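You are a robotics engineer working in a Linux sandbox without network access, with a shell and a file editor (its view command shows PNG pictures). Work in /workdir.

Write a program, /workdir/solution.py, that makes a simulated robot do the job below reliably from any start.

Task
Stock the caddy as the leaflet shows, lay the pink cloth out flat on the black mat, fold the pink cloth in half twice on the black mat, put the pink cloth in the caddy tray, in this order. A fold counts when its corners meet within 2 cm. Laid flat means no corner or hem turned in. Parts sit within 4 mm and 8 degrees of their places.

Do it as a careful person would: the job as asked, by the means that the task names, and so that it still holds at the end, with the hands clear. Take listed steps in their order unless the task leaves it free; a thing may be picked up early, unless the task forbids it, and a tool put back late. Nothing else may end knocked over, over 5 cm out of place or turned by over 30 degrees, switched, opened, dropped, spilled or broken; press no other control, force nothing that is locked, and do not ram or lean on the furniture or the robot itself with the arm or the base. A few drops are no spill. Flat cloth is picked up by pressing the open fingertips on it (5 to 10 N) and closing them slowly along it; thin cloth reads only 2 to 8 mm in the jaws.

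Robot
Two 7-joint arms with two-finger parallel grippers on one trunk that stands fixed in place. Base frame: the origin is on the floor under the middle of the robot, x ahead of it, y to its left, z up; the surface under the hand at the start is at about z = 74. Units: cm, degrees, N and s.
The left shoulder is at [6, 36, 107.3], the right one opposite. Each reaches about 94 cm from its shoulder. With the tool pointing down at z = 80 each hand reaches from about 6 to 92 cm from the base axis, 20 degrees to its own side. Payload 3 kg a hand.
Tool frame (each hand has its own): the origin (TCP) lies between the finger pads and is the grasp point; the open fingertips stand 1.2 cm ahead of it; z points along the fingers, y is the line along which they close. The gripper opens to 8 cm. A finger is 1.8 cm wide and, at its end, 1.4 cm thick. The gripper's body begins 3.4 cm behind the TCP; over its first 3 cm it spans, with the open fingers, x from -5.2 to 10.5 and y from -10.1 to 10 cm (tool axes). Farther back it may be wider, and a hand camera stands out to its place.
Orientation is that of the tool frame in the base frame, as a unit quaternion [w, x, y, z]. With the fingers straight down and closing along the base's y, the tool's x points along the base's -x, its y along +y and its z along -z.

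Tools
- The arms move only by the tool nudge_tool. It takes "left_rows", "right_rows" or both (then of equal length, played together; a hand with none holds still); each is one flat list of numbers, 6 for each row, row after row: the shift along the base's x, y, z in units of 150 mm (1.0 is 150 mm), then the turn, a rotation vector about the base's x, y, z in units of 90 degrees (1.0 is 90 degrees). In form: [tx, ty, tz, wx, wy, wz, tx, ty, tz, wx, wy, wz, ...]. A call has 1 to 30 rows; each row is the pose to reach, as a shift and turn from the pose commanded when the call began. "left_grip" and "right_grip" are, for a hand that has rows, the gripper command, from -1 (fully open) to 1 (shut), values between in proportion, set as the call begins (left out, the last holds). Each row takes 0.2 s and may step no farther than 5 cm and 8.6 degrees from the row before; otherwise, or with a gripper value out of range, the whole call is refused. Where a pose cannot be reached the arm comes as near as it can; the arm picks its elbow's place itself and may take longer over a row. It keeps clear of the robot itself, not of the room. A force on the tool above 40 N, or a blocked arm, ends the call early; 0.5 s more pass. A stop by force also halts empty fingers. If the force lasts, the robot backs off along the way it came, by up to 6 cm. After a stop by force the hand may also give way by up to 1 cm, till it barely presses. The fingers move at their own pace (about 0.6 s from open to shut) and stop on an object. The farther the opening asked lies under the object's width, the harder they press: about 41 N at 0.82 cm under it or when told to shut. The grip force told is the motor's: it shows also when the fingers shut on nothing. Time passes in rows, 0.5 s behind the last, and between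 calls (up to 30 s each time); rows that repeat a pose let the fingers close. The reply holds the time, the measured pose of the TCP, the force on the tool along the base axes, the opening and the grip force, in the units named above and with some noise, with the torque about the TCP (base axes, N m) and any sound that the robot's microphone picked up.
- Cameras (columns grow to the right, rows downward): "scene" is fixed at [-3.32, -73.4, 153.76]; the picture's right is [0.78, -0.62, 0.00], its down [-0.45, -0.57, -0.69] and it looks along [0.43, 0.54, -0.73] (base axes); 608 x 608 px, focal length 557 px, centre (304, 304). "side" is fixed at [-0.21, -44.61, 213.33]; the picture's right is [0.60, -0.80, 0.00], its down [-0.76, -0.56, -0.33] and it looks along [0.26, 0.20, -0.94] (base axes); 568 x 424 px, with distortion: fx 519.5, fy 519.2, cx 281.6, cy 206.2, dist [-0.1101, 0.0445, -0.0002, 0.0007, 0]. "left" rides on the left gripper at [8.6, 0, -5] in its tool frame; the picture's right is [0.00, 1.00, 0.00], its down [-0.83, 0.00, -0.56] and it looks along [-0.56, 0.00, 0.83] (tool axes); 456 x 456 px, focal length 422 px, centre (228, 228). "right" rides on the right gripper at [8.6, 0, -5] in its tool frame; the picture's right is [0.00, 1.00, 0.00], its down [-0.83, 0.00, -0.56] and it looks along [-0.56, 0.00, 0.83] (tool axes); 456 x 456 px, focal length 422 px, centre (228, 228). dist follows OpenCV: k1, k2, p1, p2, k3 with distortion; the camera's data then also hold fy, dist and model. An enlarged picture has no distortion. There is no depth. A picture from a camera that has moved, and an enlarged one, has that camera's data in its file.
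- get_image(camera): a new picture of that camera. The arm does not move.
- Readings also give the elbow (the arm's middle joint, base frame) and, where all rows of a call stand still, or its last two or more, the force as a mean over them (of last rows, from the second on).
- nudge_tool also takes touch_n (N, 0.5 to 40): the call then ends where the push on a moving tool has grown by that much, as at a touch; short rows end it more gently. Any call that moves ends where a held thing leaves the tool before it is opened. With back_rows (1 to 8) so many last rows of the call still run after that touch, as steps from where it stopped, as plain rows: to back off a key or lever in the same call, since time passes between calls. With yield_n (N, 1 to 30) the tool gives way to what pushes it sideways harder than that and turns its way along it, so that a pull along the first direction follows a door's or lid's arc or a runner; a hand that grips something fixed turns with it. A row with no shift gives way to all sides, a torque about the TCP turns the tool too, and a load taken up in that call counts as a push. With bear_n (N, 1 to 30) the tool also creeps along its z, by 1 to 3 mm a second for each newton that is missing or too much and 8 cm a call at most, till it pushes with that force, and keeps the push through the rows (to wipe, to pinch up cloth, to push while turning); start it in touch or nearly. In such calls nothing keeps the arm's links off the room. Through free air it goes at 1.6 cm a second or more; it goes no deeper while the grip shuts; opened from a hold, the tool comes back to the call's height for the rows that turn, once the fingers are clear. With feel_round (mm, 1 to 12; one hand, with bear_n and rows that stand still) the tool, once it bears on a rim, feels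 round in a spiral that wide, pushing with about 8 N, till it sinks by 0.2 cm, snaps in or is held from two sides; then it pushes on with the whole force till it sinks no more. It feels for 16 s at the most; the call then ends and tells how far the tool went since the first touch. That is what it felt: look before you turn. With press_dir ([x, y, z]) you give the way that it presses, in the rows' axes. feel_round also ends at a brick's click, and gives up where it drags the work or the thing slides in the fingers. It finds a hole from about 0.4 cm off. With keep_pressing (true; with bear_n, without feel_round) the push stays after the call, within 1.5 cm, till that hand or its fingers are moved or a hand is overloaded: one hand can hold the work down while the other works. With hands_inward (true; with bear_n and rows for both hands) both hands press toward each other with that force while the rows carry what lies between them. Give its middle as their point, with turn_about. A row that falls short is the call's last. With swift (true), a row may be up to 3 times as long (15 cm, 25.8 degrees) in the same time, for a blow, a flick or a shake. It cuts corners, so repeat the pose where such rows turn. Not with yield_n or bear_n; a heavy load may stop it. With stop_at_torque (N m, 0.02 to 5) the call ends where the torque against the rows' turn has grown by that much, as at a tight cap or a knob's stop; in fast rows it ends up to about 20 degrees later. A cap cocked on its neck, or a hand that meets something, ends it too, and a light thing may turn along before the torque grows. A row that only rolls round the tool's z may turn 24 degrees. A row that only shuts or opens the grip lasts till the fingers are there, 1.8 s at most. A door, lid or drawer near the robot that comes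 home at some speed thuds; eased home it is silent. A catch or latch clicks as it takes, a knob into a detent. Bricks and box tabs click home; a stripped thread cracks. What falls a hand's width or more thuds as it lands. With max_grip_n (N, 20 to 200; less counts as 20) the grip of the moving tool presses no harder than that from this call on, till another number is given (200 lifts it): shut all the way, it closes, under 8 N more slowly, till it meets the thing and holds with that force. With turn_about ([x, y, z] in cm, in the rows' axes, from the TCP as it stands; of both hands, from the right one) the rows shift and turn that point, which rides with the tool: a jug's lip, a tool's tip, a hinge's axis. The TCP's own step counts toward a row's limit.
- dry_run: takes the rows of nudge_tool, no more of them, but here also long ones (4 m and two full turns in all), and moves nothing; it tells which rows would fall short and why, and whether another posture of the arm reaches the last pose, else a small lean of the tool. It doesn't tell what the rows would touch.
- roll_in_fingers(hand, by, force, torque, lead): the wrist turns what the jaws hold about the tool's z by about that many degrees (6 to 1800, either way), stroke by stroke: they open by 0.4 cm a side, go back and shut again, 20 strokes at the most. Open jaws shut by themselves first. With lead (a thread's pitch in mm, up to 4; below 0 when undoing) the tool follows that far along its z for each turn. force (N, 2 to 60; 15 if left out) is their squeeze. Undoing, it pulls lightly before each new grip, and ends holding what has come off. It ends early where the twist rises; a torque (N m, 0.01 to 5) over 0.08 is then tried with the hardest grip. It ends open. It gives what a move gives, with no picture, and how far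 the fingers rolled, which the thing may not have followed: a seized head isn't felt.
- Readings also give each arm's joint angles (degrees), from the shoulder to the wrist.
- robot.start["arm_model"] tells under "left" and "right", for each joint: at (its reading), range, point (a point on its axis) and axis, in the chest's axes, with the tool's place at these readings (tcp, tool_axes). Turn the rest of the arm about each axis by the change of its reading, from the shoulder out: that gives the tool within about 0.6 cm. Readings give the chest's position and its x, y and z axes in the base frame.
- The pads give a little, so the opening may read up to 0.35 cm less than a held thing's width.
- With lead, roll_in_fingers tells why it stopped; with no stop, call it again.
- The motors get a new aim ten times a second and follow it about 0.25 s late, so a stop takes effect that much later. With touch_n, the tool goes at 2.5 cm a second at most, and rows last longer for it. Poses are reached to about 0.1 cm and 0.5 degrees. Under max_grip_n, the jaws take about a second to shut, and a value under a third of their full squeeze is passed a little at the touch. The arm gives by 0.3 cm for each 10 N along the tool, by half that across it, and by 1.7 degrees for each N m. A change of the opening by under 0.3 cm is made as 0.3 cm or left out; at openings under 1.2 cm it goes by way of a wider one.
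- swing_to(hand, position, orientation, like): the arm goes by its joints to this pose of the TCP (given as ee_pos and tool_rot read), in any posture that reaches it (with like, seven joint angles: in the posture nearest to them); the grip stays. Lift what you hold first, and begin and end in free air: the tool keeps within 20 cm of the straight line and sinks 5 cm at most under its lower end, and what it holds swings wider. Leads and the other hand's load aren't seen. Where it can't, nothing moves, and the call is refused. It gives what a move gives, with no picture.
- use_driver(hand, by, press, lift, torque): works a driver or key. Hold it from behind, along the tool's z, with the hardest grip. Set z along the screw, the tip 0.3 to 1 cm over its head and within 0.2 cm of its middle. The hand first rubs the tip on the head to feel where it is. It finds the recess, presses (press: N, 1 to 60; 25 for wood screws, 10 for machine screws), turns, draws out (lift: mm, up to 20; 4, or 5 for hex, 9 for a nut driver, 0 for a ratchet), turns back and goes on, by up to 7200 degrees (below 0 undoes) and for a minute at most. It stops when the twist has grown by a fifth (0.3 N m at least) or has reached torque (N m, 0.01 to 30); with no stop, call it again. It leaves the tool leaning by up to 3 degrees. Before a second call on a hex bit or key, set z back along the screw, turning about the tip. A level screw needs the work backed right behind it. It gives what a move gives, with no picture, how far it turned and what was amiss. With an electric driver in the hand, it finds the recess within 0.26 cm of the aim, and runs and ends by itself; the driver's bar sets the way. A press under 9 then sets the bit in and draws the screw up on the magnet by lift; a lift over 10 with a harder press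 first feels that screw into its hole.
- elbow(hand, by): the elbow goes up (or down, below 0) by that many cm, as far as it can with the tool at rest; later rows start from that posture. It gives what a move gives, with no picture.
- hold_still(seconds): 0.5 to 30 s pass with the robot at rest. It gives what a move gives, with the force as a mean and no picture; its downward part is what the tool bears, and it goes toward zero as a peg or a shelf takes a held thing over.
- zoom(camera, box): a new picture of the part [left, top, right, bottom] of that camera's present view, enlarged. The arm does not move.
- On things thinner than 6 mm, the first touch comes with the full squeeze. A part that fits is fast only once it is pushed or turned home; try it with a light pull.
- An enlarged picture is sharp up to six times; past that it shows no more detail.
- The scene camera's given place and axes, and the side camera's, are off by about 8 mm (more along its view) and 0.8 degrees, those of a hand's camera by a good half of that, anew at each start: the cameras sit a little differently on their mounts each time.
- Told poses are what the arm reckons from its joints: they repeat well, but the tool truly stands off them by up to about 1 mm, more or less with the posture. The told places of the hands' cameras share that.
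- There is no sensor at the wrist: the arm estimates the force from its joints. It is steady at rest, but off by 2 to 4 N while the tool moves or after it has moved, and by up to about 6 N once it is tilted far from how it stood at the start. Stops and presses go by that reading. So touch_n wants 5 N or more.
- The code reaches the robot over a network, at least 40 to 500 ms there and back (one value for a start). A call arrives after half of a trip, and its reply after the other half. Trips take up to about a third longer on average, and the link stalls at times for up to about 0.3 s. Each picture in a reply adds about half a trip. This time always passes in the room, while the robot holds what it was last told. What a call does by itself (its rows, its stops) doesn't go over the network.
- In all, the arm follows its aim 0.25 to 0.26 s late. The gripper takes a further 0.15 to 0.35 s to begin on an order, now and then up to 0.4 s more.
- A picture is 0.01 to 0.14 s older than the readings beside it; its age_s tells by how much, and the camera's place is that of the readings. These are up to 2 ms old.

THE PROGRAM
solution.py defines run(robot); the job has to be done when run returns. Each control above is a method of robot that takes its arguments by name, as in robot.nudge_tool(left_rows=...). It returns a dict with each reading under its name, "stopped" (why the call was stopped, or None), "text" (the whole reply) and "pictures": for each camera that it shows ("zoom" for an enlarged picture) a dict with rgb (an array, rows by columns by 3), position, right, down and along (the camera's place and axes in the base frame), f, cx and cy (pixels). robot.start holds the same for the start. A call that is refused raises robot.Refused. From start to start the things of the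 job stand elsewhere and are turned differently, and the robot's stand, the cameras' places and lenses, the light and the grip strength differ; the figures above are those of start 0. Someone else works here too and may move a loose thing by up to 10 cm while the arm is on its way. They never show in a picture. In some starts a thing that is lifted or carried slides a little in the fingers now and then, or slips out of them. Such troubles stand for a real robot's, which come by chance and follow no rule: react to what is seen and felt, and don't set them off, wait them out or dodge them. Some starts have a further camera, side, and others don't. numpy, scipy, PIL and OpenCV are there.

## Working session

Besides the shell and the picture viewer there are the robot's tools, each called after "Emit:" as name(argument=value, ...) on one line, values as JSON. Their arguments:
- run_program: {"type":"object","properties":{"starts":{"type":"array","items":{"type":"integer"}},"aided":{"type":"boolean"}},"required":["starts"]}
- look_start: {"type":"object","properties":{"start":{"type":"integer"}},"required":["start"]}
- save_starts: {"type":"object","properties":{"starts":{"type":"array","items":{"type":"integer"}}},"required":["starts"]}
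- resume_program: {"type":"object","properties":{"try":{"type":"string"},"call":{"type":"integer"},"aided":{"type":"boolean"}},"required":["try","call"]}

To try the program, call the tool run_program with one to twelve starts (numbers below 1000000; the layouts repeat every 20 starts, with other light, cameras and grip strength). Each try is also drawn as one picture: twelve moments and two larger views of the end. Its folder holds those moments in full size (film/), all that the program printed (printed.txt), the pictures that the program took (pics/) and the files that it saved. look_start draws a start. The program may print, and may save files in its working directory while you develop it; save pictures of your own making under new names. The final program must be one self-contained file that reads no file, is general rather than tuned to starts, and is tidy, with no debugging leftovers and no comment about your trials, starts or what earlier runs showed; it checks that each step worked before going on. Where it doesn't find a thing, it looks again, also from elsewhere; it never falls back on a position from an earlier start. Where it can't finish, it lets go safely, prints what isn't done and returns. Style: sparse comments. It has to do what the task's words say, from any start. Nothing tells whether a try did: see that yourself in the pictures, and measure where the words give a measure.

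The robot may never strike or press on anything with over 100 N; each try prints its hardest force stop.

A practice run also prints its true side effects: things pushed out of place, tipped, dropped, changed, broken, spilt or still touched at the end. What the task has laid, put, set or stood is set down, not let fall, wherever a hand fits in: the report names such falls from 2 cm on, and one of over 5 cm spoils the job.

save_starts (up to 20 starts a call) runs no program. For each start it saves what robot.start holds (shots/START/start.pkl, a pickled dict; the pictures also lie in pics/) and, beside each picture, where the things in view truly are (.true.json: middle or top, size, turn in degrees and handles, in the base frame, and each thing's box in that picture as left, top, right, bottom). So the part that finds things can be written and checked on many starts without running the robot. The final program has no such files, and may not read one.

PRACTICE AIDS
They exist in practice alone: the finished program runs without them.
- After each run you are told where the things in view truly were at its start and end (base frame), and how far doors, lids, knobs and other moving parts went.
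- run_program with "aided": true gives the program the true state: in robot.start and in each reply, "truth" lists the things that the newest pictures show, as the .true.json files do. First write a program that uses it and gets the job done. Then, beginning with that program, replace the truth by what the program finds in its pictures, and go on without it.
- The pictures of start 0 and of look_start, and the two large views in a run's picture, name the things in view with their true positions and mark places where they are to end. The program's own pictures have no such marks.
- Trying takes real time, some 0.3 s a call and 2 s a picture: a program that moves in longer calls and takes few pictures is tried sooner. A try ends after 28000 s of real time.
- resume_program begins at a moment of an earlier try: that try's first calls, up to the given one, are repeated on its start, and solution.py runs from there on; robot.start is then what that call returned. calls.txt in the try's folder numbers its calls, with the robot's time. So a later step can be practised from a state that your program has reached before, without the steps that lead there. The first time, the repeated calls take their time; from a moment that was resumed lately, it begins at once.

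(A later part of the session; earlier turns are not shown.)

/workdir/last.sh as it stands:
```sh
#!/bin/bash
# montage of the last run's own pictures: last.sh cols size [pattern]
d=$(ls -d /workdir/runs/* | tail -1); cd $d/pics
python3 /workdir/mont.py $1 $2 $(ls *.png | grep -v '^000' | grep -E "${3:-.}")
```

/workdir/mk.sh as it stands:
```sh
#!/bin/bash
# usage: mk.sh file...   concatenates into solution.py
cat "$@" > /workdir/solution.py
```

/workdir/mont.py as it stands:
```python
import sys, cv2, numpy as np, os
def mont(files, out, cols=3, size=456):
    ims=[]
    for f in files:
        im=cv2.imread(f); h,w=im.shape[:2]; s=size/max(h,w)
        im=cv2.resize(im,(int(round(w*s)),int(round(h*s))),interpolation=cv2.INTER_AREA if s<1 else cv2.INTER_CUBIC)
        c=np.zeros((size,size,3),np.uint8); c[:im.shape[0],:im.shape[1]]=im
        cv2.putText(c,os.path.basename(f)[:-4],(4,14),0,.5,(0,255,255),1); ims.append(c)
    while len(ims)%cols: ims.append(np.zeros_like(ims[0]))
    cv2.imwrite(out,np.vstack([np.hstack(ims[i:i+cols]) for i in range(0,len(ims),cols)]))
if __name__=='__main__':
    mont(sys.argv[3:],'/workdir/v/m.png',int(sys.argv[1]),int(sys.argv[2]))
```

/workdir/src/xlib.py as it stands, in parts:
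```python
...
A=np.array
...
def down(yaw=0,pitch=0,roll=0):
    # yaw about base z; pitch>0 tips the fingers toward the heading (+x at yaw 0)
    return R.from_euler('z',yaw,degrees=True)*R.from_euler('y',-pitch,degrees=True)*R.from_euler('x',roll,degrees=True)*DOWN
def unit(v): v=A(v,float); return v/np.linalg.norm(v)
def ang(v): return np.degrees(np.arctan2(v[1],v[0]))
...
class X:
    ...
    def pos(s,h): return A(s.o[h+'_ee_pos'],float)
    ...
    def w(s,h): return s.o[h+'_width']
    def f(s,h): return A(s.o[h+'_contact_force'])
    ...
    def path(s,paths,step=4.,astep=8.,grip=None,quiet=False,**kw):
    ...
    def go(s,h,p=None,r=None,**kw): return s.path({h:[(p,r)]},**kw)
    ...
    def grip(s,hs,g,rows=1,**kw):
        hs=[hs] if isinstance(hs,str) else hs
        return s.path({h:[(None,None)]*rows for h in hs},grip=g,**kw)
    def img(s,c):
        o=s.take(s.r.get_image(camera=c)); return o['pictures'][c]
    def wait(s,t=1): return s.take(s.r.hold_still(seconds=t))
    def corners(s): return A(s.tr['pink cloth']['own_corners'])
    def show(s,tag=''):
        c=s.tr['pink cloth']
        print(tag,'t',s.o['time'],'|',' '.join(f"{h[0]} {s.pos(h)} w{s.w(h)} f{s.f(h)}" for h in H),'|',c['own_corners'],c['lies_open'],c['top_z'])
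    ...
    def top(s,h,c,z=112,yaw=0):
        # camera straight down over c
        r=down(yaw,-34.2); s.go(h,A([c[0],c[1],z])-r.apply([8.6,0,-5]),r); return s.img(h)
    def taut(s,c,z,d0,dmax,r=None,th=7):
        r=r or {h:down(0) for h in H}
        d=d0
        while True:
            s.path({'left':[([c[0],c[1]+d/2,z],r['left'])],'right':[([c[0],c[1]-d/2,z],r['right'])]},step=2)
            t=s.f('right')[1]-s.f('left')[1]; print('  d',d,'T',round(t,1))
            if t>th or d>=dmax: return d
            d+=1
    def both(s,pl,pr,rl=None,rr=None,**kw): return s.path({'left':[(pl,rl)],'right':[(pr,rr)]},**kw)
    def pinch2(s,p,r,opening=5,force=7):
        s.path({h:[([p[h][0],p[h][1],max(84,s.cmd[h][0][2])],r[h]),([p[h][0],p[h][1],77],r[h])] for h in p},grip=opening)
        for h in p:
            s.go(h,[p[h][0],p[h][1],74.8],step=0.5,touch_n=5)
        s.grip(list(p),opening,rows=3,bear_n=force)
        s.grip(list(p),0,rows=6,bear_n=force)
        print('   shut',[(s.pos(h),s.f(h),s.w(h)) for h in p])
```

```bash
cd /workdir; ./last.sh 6 230 'right|left'; tail -1 runs/017*/calls.txt; grep -E "^(left|right) op" runs/017*/printed.txt | head -5
```

```text
291 441.8 s get_image
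left op 4 F 7 inn 1.4 edge 1.4 mg 200 slow 0 -> w 0.3 0.3 z 75.72 f -1.4 t 3.1 corner moved [ 0.  -1.9 -0.3] after [ 0.1 -0.8 -0.3] 0.84
right op 4 F 7 inn 1.4 edge 1.4 mg 200 slow 0 -> w 0.0 0.0 z 75.68 f 1.4 t 6.3 corner moved [-0.2 -0.1  0. ] after [-0.2 -0.3  0. ] 0.85
left op 5 F 7 inn 1.4 edge 1.4 mg 200 slow 0 -> w 0.22 0.22 z 75.71 f 4.7 t 2.7 corner moved [-0.1 -2.4  0. ] after [-0.3 -0.6  0.3] 0.83
right op 5 F 7 inn 1.4 edge 1.4 mg 200 slow 0 -> w 1.07 0.3 z 75.71 f 2.5 t 1.7 corner moved [-0.1  2.2  0. ] after [-0.1  0.9  0.3] 0.84
left op 4 F 7 inn 1.4 edge 1.4 mg 20 slow 0 -> w 0.26 0.26 z 75.74 f -0.4 t 3.8 corner moved [ 0.  -1.8 -0.3] after [-0.1 -0.9 -0.2] 0.83
```

View /workdir/v/m.png

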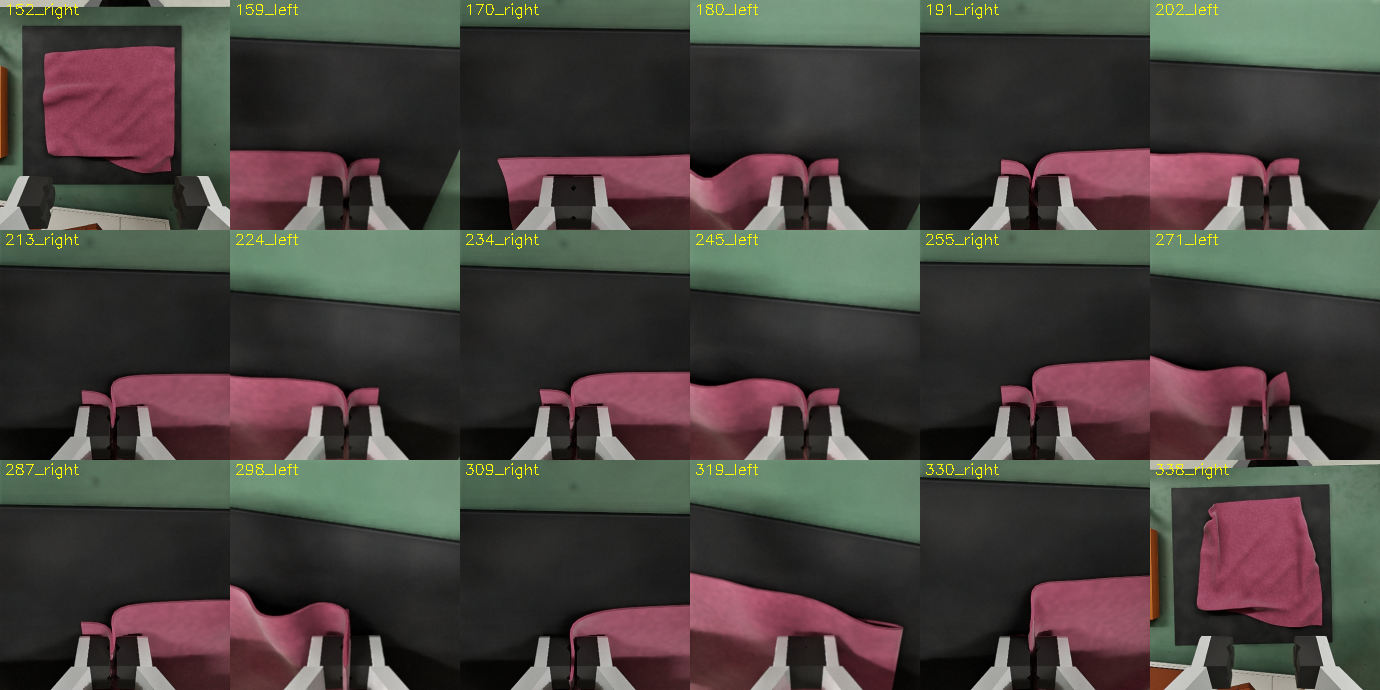

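```bash
cd /workdir; grep -E "^(left|right) op" runs/017*/printed.txt | sed -n 6,12p | cut -c1-150; python3 - <<'EOF'
import pickle,numpy as np
for s in range(0,20,3):
    d=pickle.load(open(f'shots/{s}/start.pkl','rb'))
    print(d['left_ee_pos'],d['left_joint angles'],d['right_ee_pos'],d['right_joint angles'])
EOF
```

```text
right op 4 F 7 inn 1.4 edge 1.4 mg 20 slow 0 -> w 0.33 0.33 z 75.66 f 20.3 t 3.8 corner moved [-0.1  1.9 -0.3] after [ 0.1 -0.2  0.1] 0.83
left op 4 F 10 inn 1.4 edge 1.4 mg 200 slow 0 -> w 0.22 0.22 z 75.92 f 0.3 t 2.0 corner moved [ 0. -2.  0.] after [ 0.  -1.2  0. ] 0.82
right op 4 F 10 inn 1.4 edge 1.4 mg 200 slow 0 -> w 0.3 0.3 z 75.75 f -0.9 t 1.9 corner moved [-0.2  1.6 -0.4] after [ 0.1  0.1 -0.1] 0.83
left op 4 F 4 inn 1.4 edge 1.4 mg 200 slow 0 -> w 0.22 0.22 z 75.78 f 3.8 t 1.9 corner moved [ 0.  -1.9  0. ] after [ 0. -2.  0.] 0.81
right op 4 F 4 inn 1.4 edge 1.4 mg 200 slow 0 -> w 0.3 0.3 z 76.06 f 3.3 t 2.1 corner moved [-0.3  1.9 -0.3] after [-0.2  0.2  0.1] 0.81
left op 4 F 7 inn 1.4 edge 1.4 mg 200 slow 0.5 -> w 0.26 0.26 z 76.36 f 7.7 t 8.5 corner moved [-0.1 -1.5 -0.1] after [-0.2 -1.5  0. ] 0.79
right op 4 F 7 inn 1.4 edge 1.4 mg 200 slow 0.5 -> w 0.48 0.3 z 75.76 f 2.6 t 11.2 corner moved [-0.3  1.6 -0.4] after [ 0.   0.4 -0.1] 0.78
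[60.69, 0.12, 105.06] [28.0, 19.5, 6.0, 95.4, -2.2, 65.2, 34.7] [41.44, -41.91, 108.16] [-9.2, -34.3, -0.3, 150.0, -0.2, 64.5, -9.4]
[49.8, 23.32, 100.1] [9.5, -10.4, 6.6, 141.6, 1.6, 48.7, 15.0] [56.89, -16.61, 108.9] [13.2, -1.3, 7.6, 117.4, 0.3, 63.9, 20.8]
[53.76, 8.95, 101.32] [21.9, 3.9, 7.7, 122.7, -0.7, 53.5, 30.0] [37.03, -39.13, 106.14] [-8.6, -43.6, 2.7, 159.0, 2.1, 64.7, -7.5]
[52.47, 23.74, 106.46] [8.6, -10.9, 6.0, 131.9, 1.3, 59.0, 13.8] [48.64, -21.18, 106.6] [9.6, -16.3, 9.1, 136.9, 3.0, 59.3, 16.8]
[53.39, -8.23, 99.79] [36.2, 21.3, 7.6, 100.8, -3.3, 58.1, 45.1] [32.55, -47.93, 109.41] [-20.8, -49.8, -2.9, 157.6, -2.3, 72.2, -22.0]
[53.04, -2.22, 108.16] [33.4, 9.7, 6.1, 104.6, -1.0, 65.8, 40.0] [53.7, -44.34, 100.26] [-11.1, -5.7, 1.1, 136.1, 0.1, 49.6, -10.0]
[65.36, 16.76, 107.26] [13.5, 13.2, 4.9, 101.0, -1.2, 65.9, 18.7] [55.59, -33.91, 108.99] [2.1, -9.6, 0.3, 126.7, 0.0, 62.9, 2.4]
```

```bash
cd /workdir; cat > src/e.py <<'EOF'
def run(robot):
    x=X(robot)
    k=x.corners(); e=unit(k[2]-k[3]); e[2]=0; n=A([e[1],-e[0],0]); a=ang(e)-90
    op=4.5; s=1.0+op/2
    x.both([42,10,95],[42,-20,95],down(0),down(0))
    x.pinch2({'left':k[2]-e*s+n*1.4,'right':k[3]+e*s+n*1.4},{h:down(a) for h in H},opening=op)
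    x.img('left');x.img('right');x.show()
    x.path({h:[(x.cmd[h][0]+[3,0,8],None)] for h in H},step=2); x.show()
    r={'left':down(0,0,-10),'right':down(0,0,10)}
    print(r['left'].apply([0,0,1]))
    d=x.taut([55,-6.5],110,21,28,r=r,th=5)
    x.img('scene'); x.show()
    d-=0.5
    P=[(66,103),(57,93),(46,82),(38,77.5),(35,76.0)]
    x.path({'left':[([a,-6.5+d/2,b],None) for a,b in P],'right':[([a,-6.5-d/2,b],None) for a,b in P]},step=2)
    x.img('side'); x.show()
    x.path({h:[(x.cmd[h][0]+[0,0,-0.3],down(0))] for h in H})
    x.grip(H,0,rows=2,bear_n=4)
    x.grip(H,op,rows=3,bear_n=4); x.img('side'); x.show()
    x.path({h:[(x.cmd[h][0]+[0,0,15],None)] for h in H}); x.go('left',[40,35,105],down(0)); x.top('right',[50,-5],z=122); x.show()
EOF
./mk.sh src/xlib.py src/e.py
```

```text
(no output)
```

Emit:
resume_program(try="016_start0", call=117, aided=true)

```text
start 0: the program ran to its end; ended at 270 s after 28 calls; force stops 3, the hardest at 40 N; side effects: none; picture: runs/018_start0/film.png
truly, at the start (base frame, cm): spray bottle middle [41.8, -59.6, 79.7], turned 163.0 degrees; glue stick middle [34.1, -53.5, 78.6], turned 84.0 degrees; oil dropper middle [36.2, -37.7, 78.4], turned -85.0 degrees; tube of nozzle needles middle [34.7, -31.7, 78.3], turned -90.0 degrees; pink cloth middle [56.8, 28.4, 76.0], its own corners [[45.3, 24.0, 74.1], [56.9, 26.7, 74.1], [64.9, 39.3, 74.1], [56.2, 21.8, 74.1]], 25% lying open; black mat top [48.2, -8.0, 74.3], turned -90.0 degrees; caddy tray top [49.7, -44.5, 74.7], turned -90.0 degrees; leaflet middle [81.2, -15.0, 87.3], turned -97.0 degrees; cleaning caddy middle [49.7, -41.8, 75.6], turned -90.0 degrees
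truly, at the end (base frame, cm): spray bottle middle [41.8, -59.6, 79.7], turned 163.0 degrees; glue stick middle [34.1, -53.5, 78.6], turned 84.0 degrees; oil dropper middle [36.2, -37.7, 78.4], turned -85.0 degrees; tube of nozzle needles middle [34.7, -31.7, 78.3], turned -90.0 degrees; pink cloth middle [51.7, 5.1, 75.3], its own corners [[54.7, -1.8, 74.4], [59.7, 10.8, 74.1], [33.2, 10.0, 74.4], [53.4, 6.4, 74.4]], 38% lying open; black mat top [48.2, -8.0, 74.3], turned -90.0 degrees; caddy tray top [49.7, -44.5, 74.7], turned -90.0 degrees; leaflet middle [81.2, -15.0, 87.3], turned -97.0 degrees
  STOP stopped in row 3 (left hand): the force on the tool passed its limit at 40 N (the readings are from after the stop); the commanded pose is now the measured one
  STOP stopped in row 1 (right hand): the force on the tool passed its limit at 40 N (the readings are from after the stop); the commanded pose is now the measured one
   shut [(array([37.03,  4.98, 75.73]), array([ 0.4, -1.9, -0.7]), 0.22), (array([ 37.95, -17.26,  75.65]), array([0.9, 0.4, 2.5]), 1.48)]
 t 237.1 | l [37.03  4.98 75.73] w0.22 f[ 0.4 -1.9 -0.7] r [ 37.95 -17.26  75.65] w1.48 f[0.9 0.4 2.5] | [[57.6, -20.0, 74.4], [63.0, 7.6, 74.7], [35.3, 6.4, 74.4], [36.4, -19.4, 74.4]] 0.83 76.2
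 t 239.5 | l [39.96  5.   83.61] w0.22 f[-1.  -2.3 -1.5] r [ 40.99 -17.33  83.66] w0.0 f[0.9 0.2 0.1] | [[57.6, -20.0, 74.4], [63.0, 7.6, 74.6], [38.2, 6.0, 81.3], [35.0, -17.4, 74.4]] 0.78 83.7
[ 0.   -0.17 -0.98]
  d 21 T 1.0
  d 22 T 0.5
  d 23 T 1.7
  d 24 T 0.9
  d 25 T 1.8
  d 26 T 3.2
  d 27 T 2.0
  d 28 T 2.8
 t 250.7 | l [ 54.9    7.53 109.94] w0.22 f[ 0.8 -2.4 -0.4] r [ 55.   -20.56 109.99] w0.0 f[ 0.3  0.4 -0.5] | [[54.3, -1.4, 74.4], [52.2, 11.9, 85.8], [53.2, 8.3, 107.5], [53.0, 5.4, 83.9]] 0.13 110.0
 t 257.7 | l [34.95  7.21 75.97] w0.22 f[ 0.6 -1.3  0. ] r [ 35.06 -20.27  76.03] w0.0 f[0.5 0.1 0.2] | [[54.7, -1.8, 74.4], [59.7, 10.8, 74.1], [33.4, 8.5, 74.4], [53.4, 6.4, 74.4]] 0.37 77.8
  STOP stopped in row 2 (right hand): the force on the tool passed its limit at 40 N (the readings are from after the stop); the commanded pose is now the measured one
 t 261.7 | l [34.86  7.25 75.71] w4.48 f[ 0.  -2.   0.2] r [ 34.99 -20.16  75.5 ] w4.44 f[1.3 1.6 0.3] | [[54.7, -1.8, 74.4], [59.7, 10.8, 74.1], [33.3, 9.9, 74.4], [53.4, 6.4, 74.4]] 0.38 77.8
 t 269.1 | l [ 39.98  35.02 104.95] w4.48 f[ 1.4 -1.8 -0.9] r [ 54.32  -5.05 113.03] w4.44 f[-1.4  0.4  1.3] | [[54.7, -1.8, 74.4], [59.7, 10.8, 74.1], [33.2, 10.0, 74.4], [53.4, 6.4, 74.4]] 0.38 77.8
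```

```bash
cd /workdir; ./last.sh 5 280 'right|scene|left'; tail -1 runs/018*/calls.txt
```

```text
145 269.4 s get_image
```

View /workdir/v/m.png

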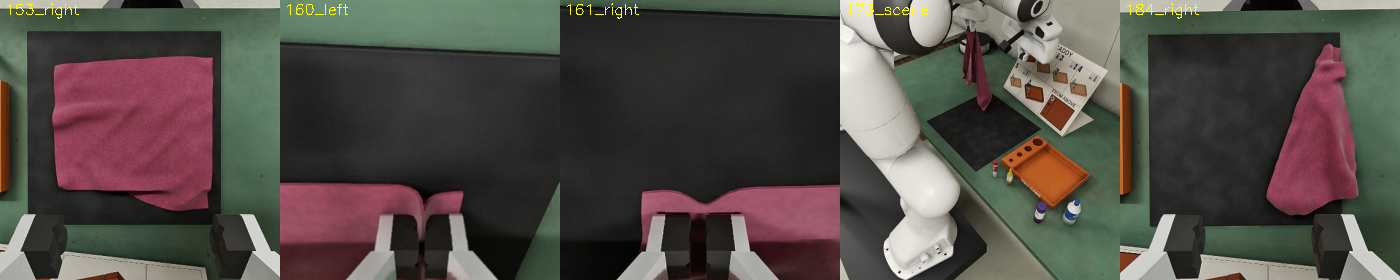

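```bash
cd /workdir; cat >> src/xlib.py <<'EOF'
    def jt(s,tag=''):
        print(tag,s.o['time'],*[f"| {s.pos(h)} f{s.f(h)} w{s.w(h)} q{s.o[h+'_joint angles']} el{s.o[h+'_elbow']}" for h in H])
EOF
cat > src/e.py <<'EOF'
def run(robot):
    x=X(robot); x.jt()
    k=x.corners(); e=unit(k[2]-k[3]); e[2]=0; n=A([e[1],-e[0],0]); a=ang(e)-90
    op=4.5; s=1.0+op/2
    x.both([42,10,95],[42,-20,95],down(0),down(0)); x.jt()
    p={'left':k[2]-e*s+n*1.4,'right':k[3]+e*s+n*1.4}; r={h:down(a) for h in H}
    x.path({h:[([p[h][0],p[h][1],95],r[h]),([p[h][0],p[h][1],77],r[h])] for h in p},grip=op); x.jt()
    for h in p:
        x.go(h,[p[h][0],p[h][1],74.8],step=0.5,touch_n=5); x.jt('touch')
    x.grip(list(p),op,rows=3,bear_n=7); x.jt('bear')
    x.grip(list(p),0,rows=6,bear_n=7); x.jt('shut')
    x.img('side'); x.img('scene')
EOF
./mk.sh src/xlib.py src/e.py
```

```text
(no output)
```

Emit:
resume_program(try="016_start0", call=117, aided=true)

```text
start 0: the program ran to its end; ended at 237 s after 8 calls; force stops 1, the hardest at 40 N; side effects: care cloth is still touched; picture: runs/019_start0/film.png
truly, at the start (base frame, cm): spray bottle middle [41.8, -59.6, 79.7], turned 163.0 degrees; glue stick middle [34.1, -53.5, 78.6], turned 84.0 degrees; oil dropper middle [36.2, -37.7, 78.4], turned -85.0 degrees; tube of nozzle needles middle [34.7, -31.7, 78.3], turned -90.0 degrees; pink cloth middle [56.8, 28.4, 76.0], its own corners [[45.3, 24.0, 74.1], [56.9, 26.7, 74.1], [64.9, 39.3, 74.1], [56.2, 21.8, 74.1]], 25% lying open; black mat top [48.2, -8.0, 74.3], turned -90.0 degrees; caddy tray top [49.7, -44.5, 74.7], turned -90.0 degrees; leaflet middle [81.2, -15.0, 87.3], turned -97.0 degrees; cleaning caddy middle [49.7, -41.8,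 75.6], turned -90.0 degrees
truly, at the end (base frame, cm): spray bottle middle [41.8, -59.6, 79.7], turned 163.0 degrees; glue stick middle [34.1, -53.5, 78.6], turned 84.0 degrees; oil dropper middle [36.2, -37.7, 78.4], turned -85.0 degrees; tube of nozzle needles middle [34.7, -31.7, 78.3], turned -90.0 degrees; pink cloth middle [49.4, -6.2, 74.7], its own corners [[57.6, -20.0, 74.4], [63.0, 7.6, 74.7], [35.2, 7.9, 75.0], [36.4, -19.5, 74.4]], 85% lying open; caddy tray top [49.7, -44.5, 74.7], turned -90.0 degrees; cleaning caddy middle [49.7, -41.8, 75.6], turned -90.0 degrees; leaflet middle [81.2, -15.0, 87.3], turned -97.0 degrees
 225.8 | [ 39.86  35.04 104.59] f[-0.9 -0.9 -1.4] w6.07 q[-19.9, -38.9, 20.7, 156.6, 14.9, 61.3, -10.6] el[-5.99, 28.49, 136.71] | [ 54.18  -5.12 112.79] f[0.9 0.1 0.2] w5.96 q[14.9, 24.7, 15.6, 76.1, 10.7, 109.5, 31.4] el[25.2, -28.6, 132.71]
 228.1 | [41.97  9.93 95.09] f[ 0.4  0.2 -1.9] w6.07 q[-17.2, -10.9, 53.9, 145.6, 12.9, 42.2, 26.3] el[6.8, 29.3, 139.19] | [ 41.95 -20.04  95.03] f[-0.4  0.4 -0.8] w5.96 q[11.4, -15.7, 13.0, 155.5, 6.1, 39.8, 19.5] el[4.8, -34.3, 139.89]
 230.2 | [36.79  5.08 77.09] f[ 0.6 -2.3  0.4] w4.44 q[4.1, 27.0, 32.5, 143.6, -47.3, 19.4, 82.0] el[26.2, 30.1, 132.31] | [ 37.93 -17.31  77.04] f[ 0.4  0.1 -0.3] w4.48 q[18.8, 16.7, 6.7, 158.3, -19.5, 5.3, 42.2] el[21.69, -29.6, 135.19]
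touch 231.9 | [36.96  5.13 75.68] f[-1.3  2.2  8.1] w4.44 q[6.6, 29.3, 29.3, 142.4, -50.2, 18.1, 84.1] el[27.09, 29.49, 131.3] | [ 37.97 -17.36  77.04] f[-0.3  0.6 -1.4] w4.48 q[18.9, 16.7, 6.6, 158.3, -19.5, 5.2, 42.2] el[21.69, -29.6, 135.19]
touch 233.6 | [36.96  5.15 75.72] f[-0.5 -0.4 -0.3] w4.44 q[6.5, 29.2, 29.3, 142.5, -50.1, 18.2, 84.1] el[27.09, 29.51, 131.38] | [ 38.01 -17.25  75.71] f[ 1.8  1.6 -0.1] w4.48 q[21.8, 19.6, 3.5, 157.3, -20.8, 3.2, 43.5] el[22.91, -28.7, 134.3]
bear 235.0 | [36.97  5.15 75.69] f[ 0.1 -1.2  2.2] w4.44 q[6.6, 29.2, 29.1, 142.5, -50.2, 17.9, 84.2] el[27.09, 29.51, 131.38] | [ 38.06 -17.33  75.73] f[-0.4  0.3  1.4] w4.48 q[21.7, 19.6, 3.6, 157.2, -20.8, 3.4, 43.4] el[22.91, -28.7, 134.3]
  STOP stopped in row 1 (right hand): the force on the tool passed its limit at 40 N (the readings are from after the stop); the commanded pose is now the measured one
shut 235.8 | [36.96  5.11 75.71] f[ 0.4 -1.2  1.3] w2.48 q[6.6, 29.2, 29.2, 142.5, -50.1, 18.0, 84.1] el[27.09, 29.51, 131.38] | [ 38.07 -17.3   75.66] f[0.7 1.5 4.3] w3.48 q[21.9, 19.8, 3.3, 157.2, -20.9, 3.2, 43.5] el[22.91, -28.7, 134.3]
```

```bash
cd /workdir; cat > src/e.py <<'EOF'
def run(robot):
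    x=X(robot)
    x.go('left',[40,35,105])
    h='right'
    for p,r in [([38,-12],down(0)),([38,-12],down(0,15)),([38,-12],down(90)),([50,-12],down(0)),([32,-12],down(0))]:
        x.go(h,[p[0],p[1],80],r,grip=4.5); x.go(h,[p[0],p[1],76.5])
        o=x.go(h,[p[0],p[1],75],step=0.25,touch_n=5); z=x.pos(h)[2]
        print(p,r.apply([0,0,1]),'touch',z,x.f(h),x.o['right_joint angles'])
        for d in (0,0.15,0.3):
            x.go(h,[p[0],p[1],z-d]); L=[]
            for i in range(3):
                o=x.wait(0.5); L.append((x.f(h)[2],o['right_mean force'][2],x.pos(h)[2]))
            print('   ',d,A(L).ravel())
        x.go(h,[p[0],p[1],80])
EOF
./mk.sh src/xlib.py src/e.py
```

```text
(no output)
```

Emit:
resume_program(try="016_start0", call=117, aided=true)

```text
start 0: the program ran to its end; ended at 328 s after 81 calls; force stops 5, the hardest at 40 N; side effects: none; picture: runs/020_start0/film.png
truly, at the start (base frame, cm): spray bottle middle [41.8, -59.6, 79.7], turned 163.0 degrees; glue stick middle [34.1, -53.5, 78.6], turned 84.0 degrees; oil dropper middle [36.2, -37.7, 78.4], turned -85.0 degrees; tube of nozzle needles middle [34.7, -31.7, 78.3], turned -90.0 degrees; pink cloth middle [56.8, 28.4, 76.0], its own corners [[45.3, 24.0, 74.1], [56.9, 26.7, 74.1], [64.9, 39.3, 74.1], [56.2, 21.8, 74.1]], 25% lying open; black mat top [48.2, -8.0, 74.3], turned -90.0 degrees; caddy tray top [49.7, -44.5, 74.7], turned -90.0 degrees; leaflet middle [81.2, -15.0, 87.3], turned -97.0 degrees; cleaning caddy middle [49.7, -41.8, 75.6], turned -90.0 degrees
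truly, at the end (base frame, cm): spray bottle middle [41.8, -59.6, 79.7], turned 163.0 degrees; glue stick middle [34.1, -53.5, 78.6], turned 84.0 degrees; oil dropper middle [36.2, -37.7, 78.4], turned -85.0 degrees; tube of nozzle needles middle [34.7, -31.7, 78.3], turned -90.0 degrees; pink cloth middle [49.4, -6.2, 74.7], its own corners [[57.6, -20.0, 74.4], [63.0, 7.6, 74.7], [35.3, 8.3, 74.7], [36.7, -20.8, 74.7]], 86% lying open; black mat top [48.2, -8.0, 74.3], turned -90.0 degrees; caddy tray top [49.7, -44.5, 74.7], turned -90.0 degrees; cleaning caddy middle [49.7, -41.8, 75.6], turned -90.0 degrees
[38, -12] [ 0.  0. -1.] touch 75.65 [-2.  -0.8  3. ] [28.2, 21.5, 5.0, 152.4, -15.9, 6.7, 49.0]
    0 [ 1.5   1.43 75.66  1.4   1.41 75.66  1.7   1.41 75.66]
    0.15 [31.5   6.41 75.62  1.4   8.68 75.71  2.5   8.93 75.67]
    0.3 [ 0.6  12.15 75.73  3.3   3.32 75.66  3.2   3.26 75.66]
[38, -12] [ 0.26  0.   -0.97] touch 75.86 [-0.3 -0.1  3.1] [76.6, 31.6, -44.8, 151.2, -61.4, -14.2, 100.7]
    0 [ 2.3   2.19 75.87  2.2   2.16 75.88  2.2   2.17 75.87]
    0.15 [ 1.8   8.73 75.85 -0.3  10.97 75.88  0.8   3.92 75.87]
    0.3 [ 1.2  11.97 75.85  3.    2.95 75.84  3.    3.02 75.84]
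[38, -12] [ 0.  0. -1.] touch 75.68 [-1.8 -2.   2. ] [9.9, 23.6, 17.8, 149.9, -45.4, 10.4, -18.7]
    0 [ 1.1   1.27 75.67  1.3   1.25 75.67  1.1   1.26 75.67]
    0.15 [ 5.4   5.64 75.63  5.6   5.66 75.63  5.6   5.66 75.63]
    0.3 [ 0.   11.22 75.67 -0.4   0.75 75.66 -0.7  -0.58 75.67]
[50, -12] [ 0.  0. -1.] touch 75.68 [ 2.1  0.1 -0.3] [16.0, 29.8, 9.9, 134.0, -15.6, 17.3, 39.7]
    0 [ 0.4   0.72 75.67  0.3   0.28 75.68  0.4   0.29 75.68]
    0.15 [22.7   7.5  75.62 17.5   7.44 75.62 14.3   7.14 75.63]
    0.3 [ 4.3  10.98 75.64  4.7  11.37 75.64 31.2  11.02 75.62]
[32, -12] [ 0.  0. -1.] touch 75.52 [ 0.8 -0.7  1.1] [34.8, 19.2, 2.1, 159.8, -23.4, 1.3, 60.3]
    0 [-0.2  -0.14 75.52 -0.1  -0.15 75.52 -0.1  -0.16 75.52]
    0.15 [ 2.2   2.38 75.51  2.3   2.37 75.51  2.6   2.37 75.51]
    0.3 [ 8.7   8.68 75.51  8.5   8.67 75.51  8.8   8.67 75.51]
```

```bash
cd /workdir
cat >> src/xlib.py <<'EOF'
    def press(s,hs,depth=0.12):
        z={}
        for h in hs:
            p=s.cmd[h][0].copy(); r=s.cmd[h][1]
            s.go(h,[p[0],p[1],74.8],step=0.3,touch_n=5); z[h]=s.pos(h)[2]
            s.cmd[h]=(A([p[0],p[1],z[h]]),r)
        s.path({h:[(s.cmd[h][0]-[0,0,depth],None)] for h in hs})
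        return z
    def jaws(s,hs,g):
        for t in range(4):
            o=s.grip(hs,g,rows=2)
            if not o['stopped']: break
            s.path({h:[(s.cmd[h][0]-[0,0,0.08],None)] for h in hs})
    def pin(s,p,r,op=4.5,depth=0.12,tries=3):
        todo=list(p)
        s.path({h:[([p[h][0],p[h][1],max(82,s.cmd[h][0][2])],r[h]),([p[h][0],p[h][1],76.6],r[h])] for h in p},grip=op)
        for t in range(tries):
            z=s.press(todo,depth); s.jaws(todo,0)
            s.path({h:[(s.cmd[h][0]+[0,0,0.9],None)] for h in todo})
            print('   pin',t,z,[s.w(h) for h in todo])
            todo=[h for h in todo if s.w(h)<0.14]
            if not todo: return True
            s.grip(todo,op,rows=1)
        return False
EOF
cat > src/e.py <<'EOF'
def run(robot):
    x=X(robot)
    k=x.corners(); e=unit(k[2]-k[3]); e[2]=0; n=A([e[1],-e[0],0]); a=ang(e)-90
    op=4.5; s=1.0+op/2
    x.both([42,10,95],[42,-20,95],down(0),down(0))
    if not x.pin({'left':k[2]-e*s+n*1.4,'right':k[3]+e*s+n*1.4},{h:down(a) for h in H},op): return
    x.img('left');x.img('right');x.show()
    x.path({h:[(x.cmd[h][0]+[3,0,8],None)] for h in H},step=2); x.show()
    r={'left':down(0,0,-10),'right':down(0,0,10)}
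    d=x.taut([55,-6.5],110,21,28,r=r,th=5)
    x.img('scene'); x.show()
    d-=0.5
    P=[(66,103),(57,93),(46,82),(38,77.5),(35,76.3)]
    x.path({'left':[([a,-6.5+d/2,b],None) for a,b in P],'right':[([a,-6.5-d/2,b],None) for a,b in P]},step=2)
    x.img('side'); x.show()
    x.path({h:[(x.cmd[h][0]+[0,0,0],down(0))] for h in H})
    x.press(H,0.05); x.jaws(H,op); x.img('side'); x.show()
    x.path({h:[(x.cmd[h][0]+[0,0,15],None)] for h in H}); x.go('left',[40,35,105],down(0)); x.top('right',[50,-5],z=122); x.show()
EOF
./mk.sh src/xlib.py src/e.py
```

```text
(no output)
```

Emit:
resume_program(try="016_start0", call=117, aided=true)

```text
start 0: the program ran to its end; ended at 272 s after 25 calls; force stops 0; side effects: none; picture: runs/021_start0/film.png
truly, at the start (base frame, cm): spray bottle middle [41.8, -59.6, 79.7], turned 163.0 degrees; glue stick middle [34.1, -53.5, 78.6], turned 84.0 degrees; oil dropper middle [36.2, -37.7, 78.4], turned -85.0 degrees; tube of nozzle needles middle [34.7, -31.7, 78.3], turned -90.0 degrees; pink cloth middle [56.8, 28.4, 76.0], its own corners [[45.3, 24.0, 74.1], [56.9, 26.7, 74.1], [64.9, 39.3, 74.1], [56.2, 21.8, 74.1]], 25% lying open; black mat top [48.2, -8.0, 74.3], turned -90.0 degrees; caddy tray top [49.7, -44.5, 74.7], turned -90.0 degrees; leaflet middle [81.2, -15.0, 87.3], turned -97.0 degrees; cleaning caddy middle [49.7, -41.8, 75.6], turned -90.0 degrees
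truly, at the end (base frame, cm): spray bottle middle [41.8, -59.6, 79.7], turned 163.0 degrees; glue stick middle [34.1, -53.5, 78.6], turned 84.0 degrees; oil dropper middle [36.2, -37.7, 78.4], turned -85.0 degrees; tube of nozzle needles middle [34.7, -31.7, 78.3], turned -90.0 degrees; pink cloth middle [47.7, -6.3, 74.7], its own corners [[62.0, -20.4, 75.3], [61.6, 8.6, 75.2], [34.9, 5.3, 74.4], [34.6, -18.2, 74.4]], 91% lying open; black mat top [48.2, -8.0, 74.3], turned -90.0 degrees; caddy tray top [49.7, -44.5, 74.7], turned -90.0 degrees; leaflet middle [81.2, -15.0, 87.3], turned -97.0 degrees
   pin 0 {'left': np.float64(75.7), 'right': np.float64(75.67)} [0.55, 0.3]
 t 241.5 | l [36.89  4.7  76.56] w0.55 f[  1.4 -11.5  -1.6] r [ 37.92 -17.12  76.39] w0.3 f[-1.2 10.7  0. ] | [[57.6, -20.0, 74.4], [63.0, 7.6, 74.7], [35.4, 6.4, 75.1], [36.4, -18.5, 74.4]] 0.82 76.6
 t 243.9 | l [39.87  4.77 84.51] w0.55 f[  0.2 -10.9  -1.4] r [ 40.92 -17.07  84.46] w0.3 f[ 0.8 10.2 -1.4] | [[57.6, -20.0, 74.4], [63.0, 7.5, 74.6], [38.3, 5.9, 81.8], [39.3, -17.4, 81.7]] 0.72 84.6
  d 21 T 0.8
  d 22 T 10.0
 t 248.6 | l [ 55.03   4.36 109.99] w0.22 f[ 1.2 -4.9 -1.1] r [ 55.02 -17.38 109.94] w0.3 f[-1.3  5.1  0.3] | [[56.5, -21.0, 84.2], [57.6, 7.4, 84.3], [53.1, 5.0, 107.2], [53.4, -17.2, 107.2]] 0.17 110.0
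 t 255.4 | l [35.07  4.18 76.39] w0.22 f[ 1.2 -1.6 -0.4] r [ 35.02 -17.27  76.33] w0.3 f[-0.8  1.7  1.8] | [[62.2, -20.4, 75.3], [61.7, 8.6, 75.2], [34.4, 4.3, 74.4], [34.6, -17.7, 74.4]] 0.92 76.4
 t 263.9 | l [35.06  4.19 75.87] w4.51 f[-0.4 -2.7  1. ] r [ 35.05 -17.07  75.77] w4.51 f[ 0.5 -0.1 -0.1] | [[62.0, -20.4, 75.3], [61.6, 8.6, 75.2], [34.9, 5.3, 74.4], [34.6, -18.2, 74.4]] 0.91 76.9
 t 271.5 | l [ 40.06  34.93 105.02] w4.51 f[-0.7 -2.3 -0.5] r [ 54.41  -4.77 112.99] w4.51 f[-2.1  0.1 -0.5] | [[62.0, -20.4, 75.3], [61.6, 8.6, 75.2], [34.9, 5.3, 74.4], [34.6, -18.2, 74.4]] 0.91 76.9
```

```bash
cd /workdir; ./last.sh 5 280 'right|scene|left'; tail -1 runs/021*/calls.txt
```

```text
142 271.8 s get_image
```

View /workdir/v/m.png

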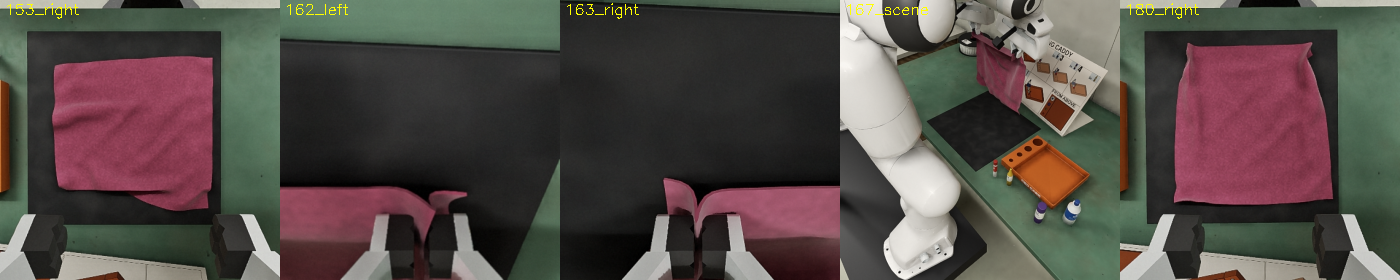

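```bash
cd /workdir; cat > src/e.py <<'EOF'
def run(robot):
    x=X(robot)
    k=x.corners(); e=unit(k[1]-k[0]); e[2]=0; n=A([-e[1],e[0],0]); a=ang(e)-90
    op=4.5; s=1.0+op/2
    r={'left':down(-90),'right':down(90)}
    x.both([55,12,95],[55,-20,95],r['left'],r['right'])
    if not x.pin({'left':k[1]+n*s-e*1.4,'right':k[0]+n*s+e*1.4},{'left':down(a-90),'right':down(a+90)},op): return
    x.img('left');x.img('right');x.show()
    x.path({h:[(x.cmd[h][0]+[-3,0,8],None)] for h in H},step=2); x.show()
    d=x.taut([42,-6],110,25,30,r=r,th=5)
    x.img('scene'); x.show()
    d-=0.7
    P=[(31,103),(40,93),(51,83),(58,80),(61,80),(57,76.3)]
    x.path({'left':[([a,-6+d/2,b],None) for a,b in P],'right':[([a,-6-d/2,b],None) for a,b in P]},step=2)
    x.img('left');x.img('right'); x.show()
    x.press(H,0.05); x.jaws(H,op); x.img('left');x.img('right'); x.show()
    x.path({h:[(x.cmd[h][0]+[0,0,15],None)] for h in H}); x.go('left',[40,35,105],down(0)); x.top('right',[50,-5],z=122); x.show()
EOF
./mk.sh src/xlib.py src/e.py
```

```text
(no output)
```

Emit:
resume_program(try="021_start0", call=142, aided=true)

```text
start 0: the program ran to its end; ended at 320 s after 29 calls; force stops 0; side effects: none; picture: runs/022_start0/film.png
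truly, at the start (base frame, cm): spray bottle middle [41.8, -59.6, 79.7], turned 163.0 degrees; glue stick middle [34.1, -53.5, 78.6], turned 84.0 degrees; oil dropper middle [36.2, -37.7, 78.4], turned -85.0 degrees; tube of nozzle needles middle [34.7, -31.7, 78.3], turned -90.0 degrees; pink cloth middle [56.8, 28.4, 76.0], its own corners [[45.3, 24.0, 74.1], [56.9, 26.7, 74.1], [64.9, 39.3, 74.1], [56.2, 21.8, 74.1]], 25% lying open; black mat top [48.2, -8.0, 74.3], turned -90.0 degrees; caddy tray top [49.7, -44.5, 74.7], turned -90.0 degrees; leaflet middle [81.2, -15.0, 87.3], turned -97.0 degrees; cleaning caddy middle [49.7, -41.8, 75.6], turned -90.0 degrees
truly, at the end (base frame, cm): spray bottle middle [41.8, -59.6, 79.7], turned 163.0 degrees; glue stick middle [34.1, -53.5, 78.6], turned 84.0 degrees; oil dropper middle [36.2, -37.7, 78.4], turned -85.0 degrees; tube of nozzle needles middle [34.7, -31.7, 78.3], turned -90.0 degrees; pink cloth middle [50.5, -6.3, 74.5], its own corners [[60.9, -20.1, 74.5], [60.3, 8.7, 74.5], [36.9, 7.6, 74.8], [38.1, -21.1, 75.1]], 78% lying open; black mat top [48.2, -8.0, 74.3], turned -90.0 degrees; caddy tray top [49.7, -44.5, 74.7], turned -90.0 degrees; leaflet middle [81.2, -15.0, 87.3], turned -97.0 degrees
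   pin 0 {'left': np.float64(75.72), 'right': np.float64(75.66)} [0.22, 0.85]
 t 287.1 | l [58.32  7.08 76.41] w0.22 f[-0.8 -0.9 -3. ] r [ 58.62 -19.11  76.4 ] w0.85 f[-0.2  2.  -2.5] | [[60.3, -20.5, 74.4], [59.6, 8.7, 74.4], [34.9, 5.3, 74.4], [35.5, -19.7, 75.0]] 0.86 76.9
 t 289.5 | l [55.36  7.07 84.43] w0.22 f[ 1.5 -0.9 -0.7] r [ 55.63 -19.08  84.41] w0.85 f[-0.8 -0.4  0.8] | [[56.9, -20.6, 81.9], [56.1, 8.7, 81.9], [34.4, 4.6, 74.4], [35.6, -19.7, 75.1]] 0.73 84.6
  d 25 T 1.4
  d 26 T -0.5
  d 27 T 1.7
  d 28 T 13.6
 t 296.1 | l [ 41.98   7.73 110.  ] w0.22 f[ 1.6 -7.5 -3. ] r [ 41.89 -19.9  110.02] w0.85 f[ 1.3  6.1 -1.2] | [[42.6, -20.2, 106.8], [42.8, 9.2, 107.4], [42.1, 6.9, 84.0], [41.4, -20.8, 85.9]] 0.08 110.2
 t 304.0 | l [56.92  7.45 76.58] w0.22 f[-5.2 -3.5  8.7] r [ 56.95 -19.72  76.72] w0.85 f[-1.5 -0.4  9.7] | [[58.8, -20.8, 75.5], [58.4, 9.0, 75.1], [36.6, 7.4, 74.7], [38.1, -21.1, 75.1]] 0.75 77.0
 t 311.1 | l [56.95  7.49 75.82] w4.48 f[-1.2 -2.4 -1. ] r [ 56.93 -19.6   76.86] w4.48 f[ 0.  -1.6 -1.6] | [[60.9, -20.1, 74.5], [60.3, 8.8, 74.4], [36.9, 7.6, 74.8], [38.1, -21.1, 75.1]] 0.78 75.8
 t 319.7 | l [ 39.96  34.83 104.95] w4.48 f[ 0.6 -1.  -1.6] r [ 54.3   -4.97 112.94] w4.48 f[-2.   1.3 -3.5] | [[60.9, -20.1, 74.5], [60.3, 8.7, 74.5], [36.9, 7.6, 74.8], [38.1, -21.1, 75.1]] 0.78 75.9
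```

```bash
cd /workdir; ./last.sh 5 280 'right|scene|left'; tail -1 runs/022*/calls.txt
```

```text
171 319.9 s get_image
```

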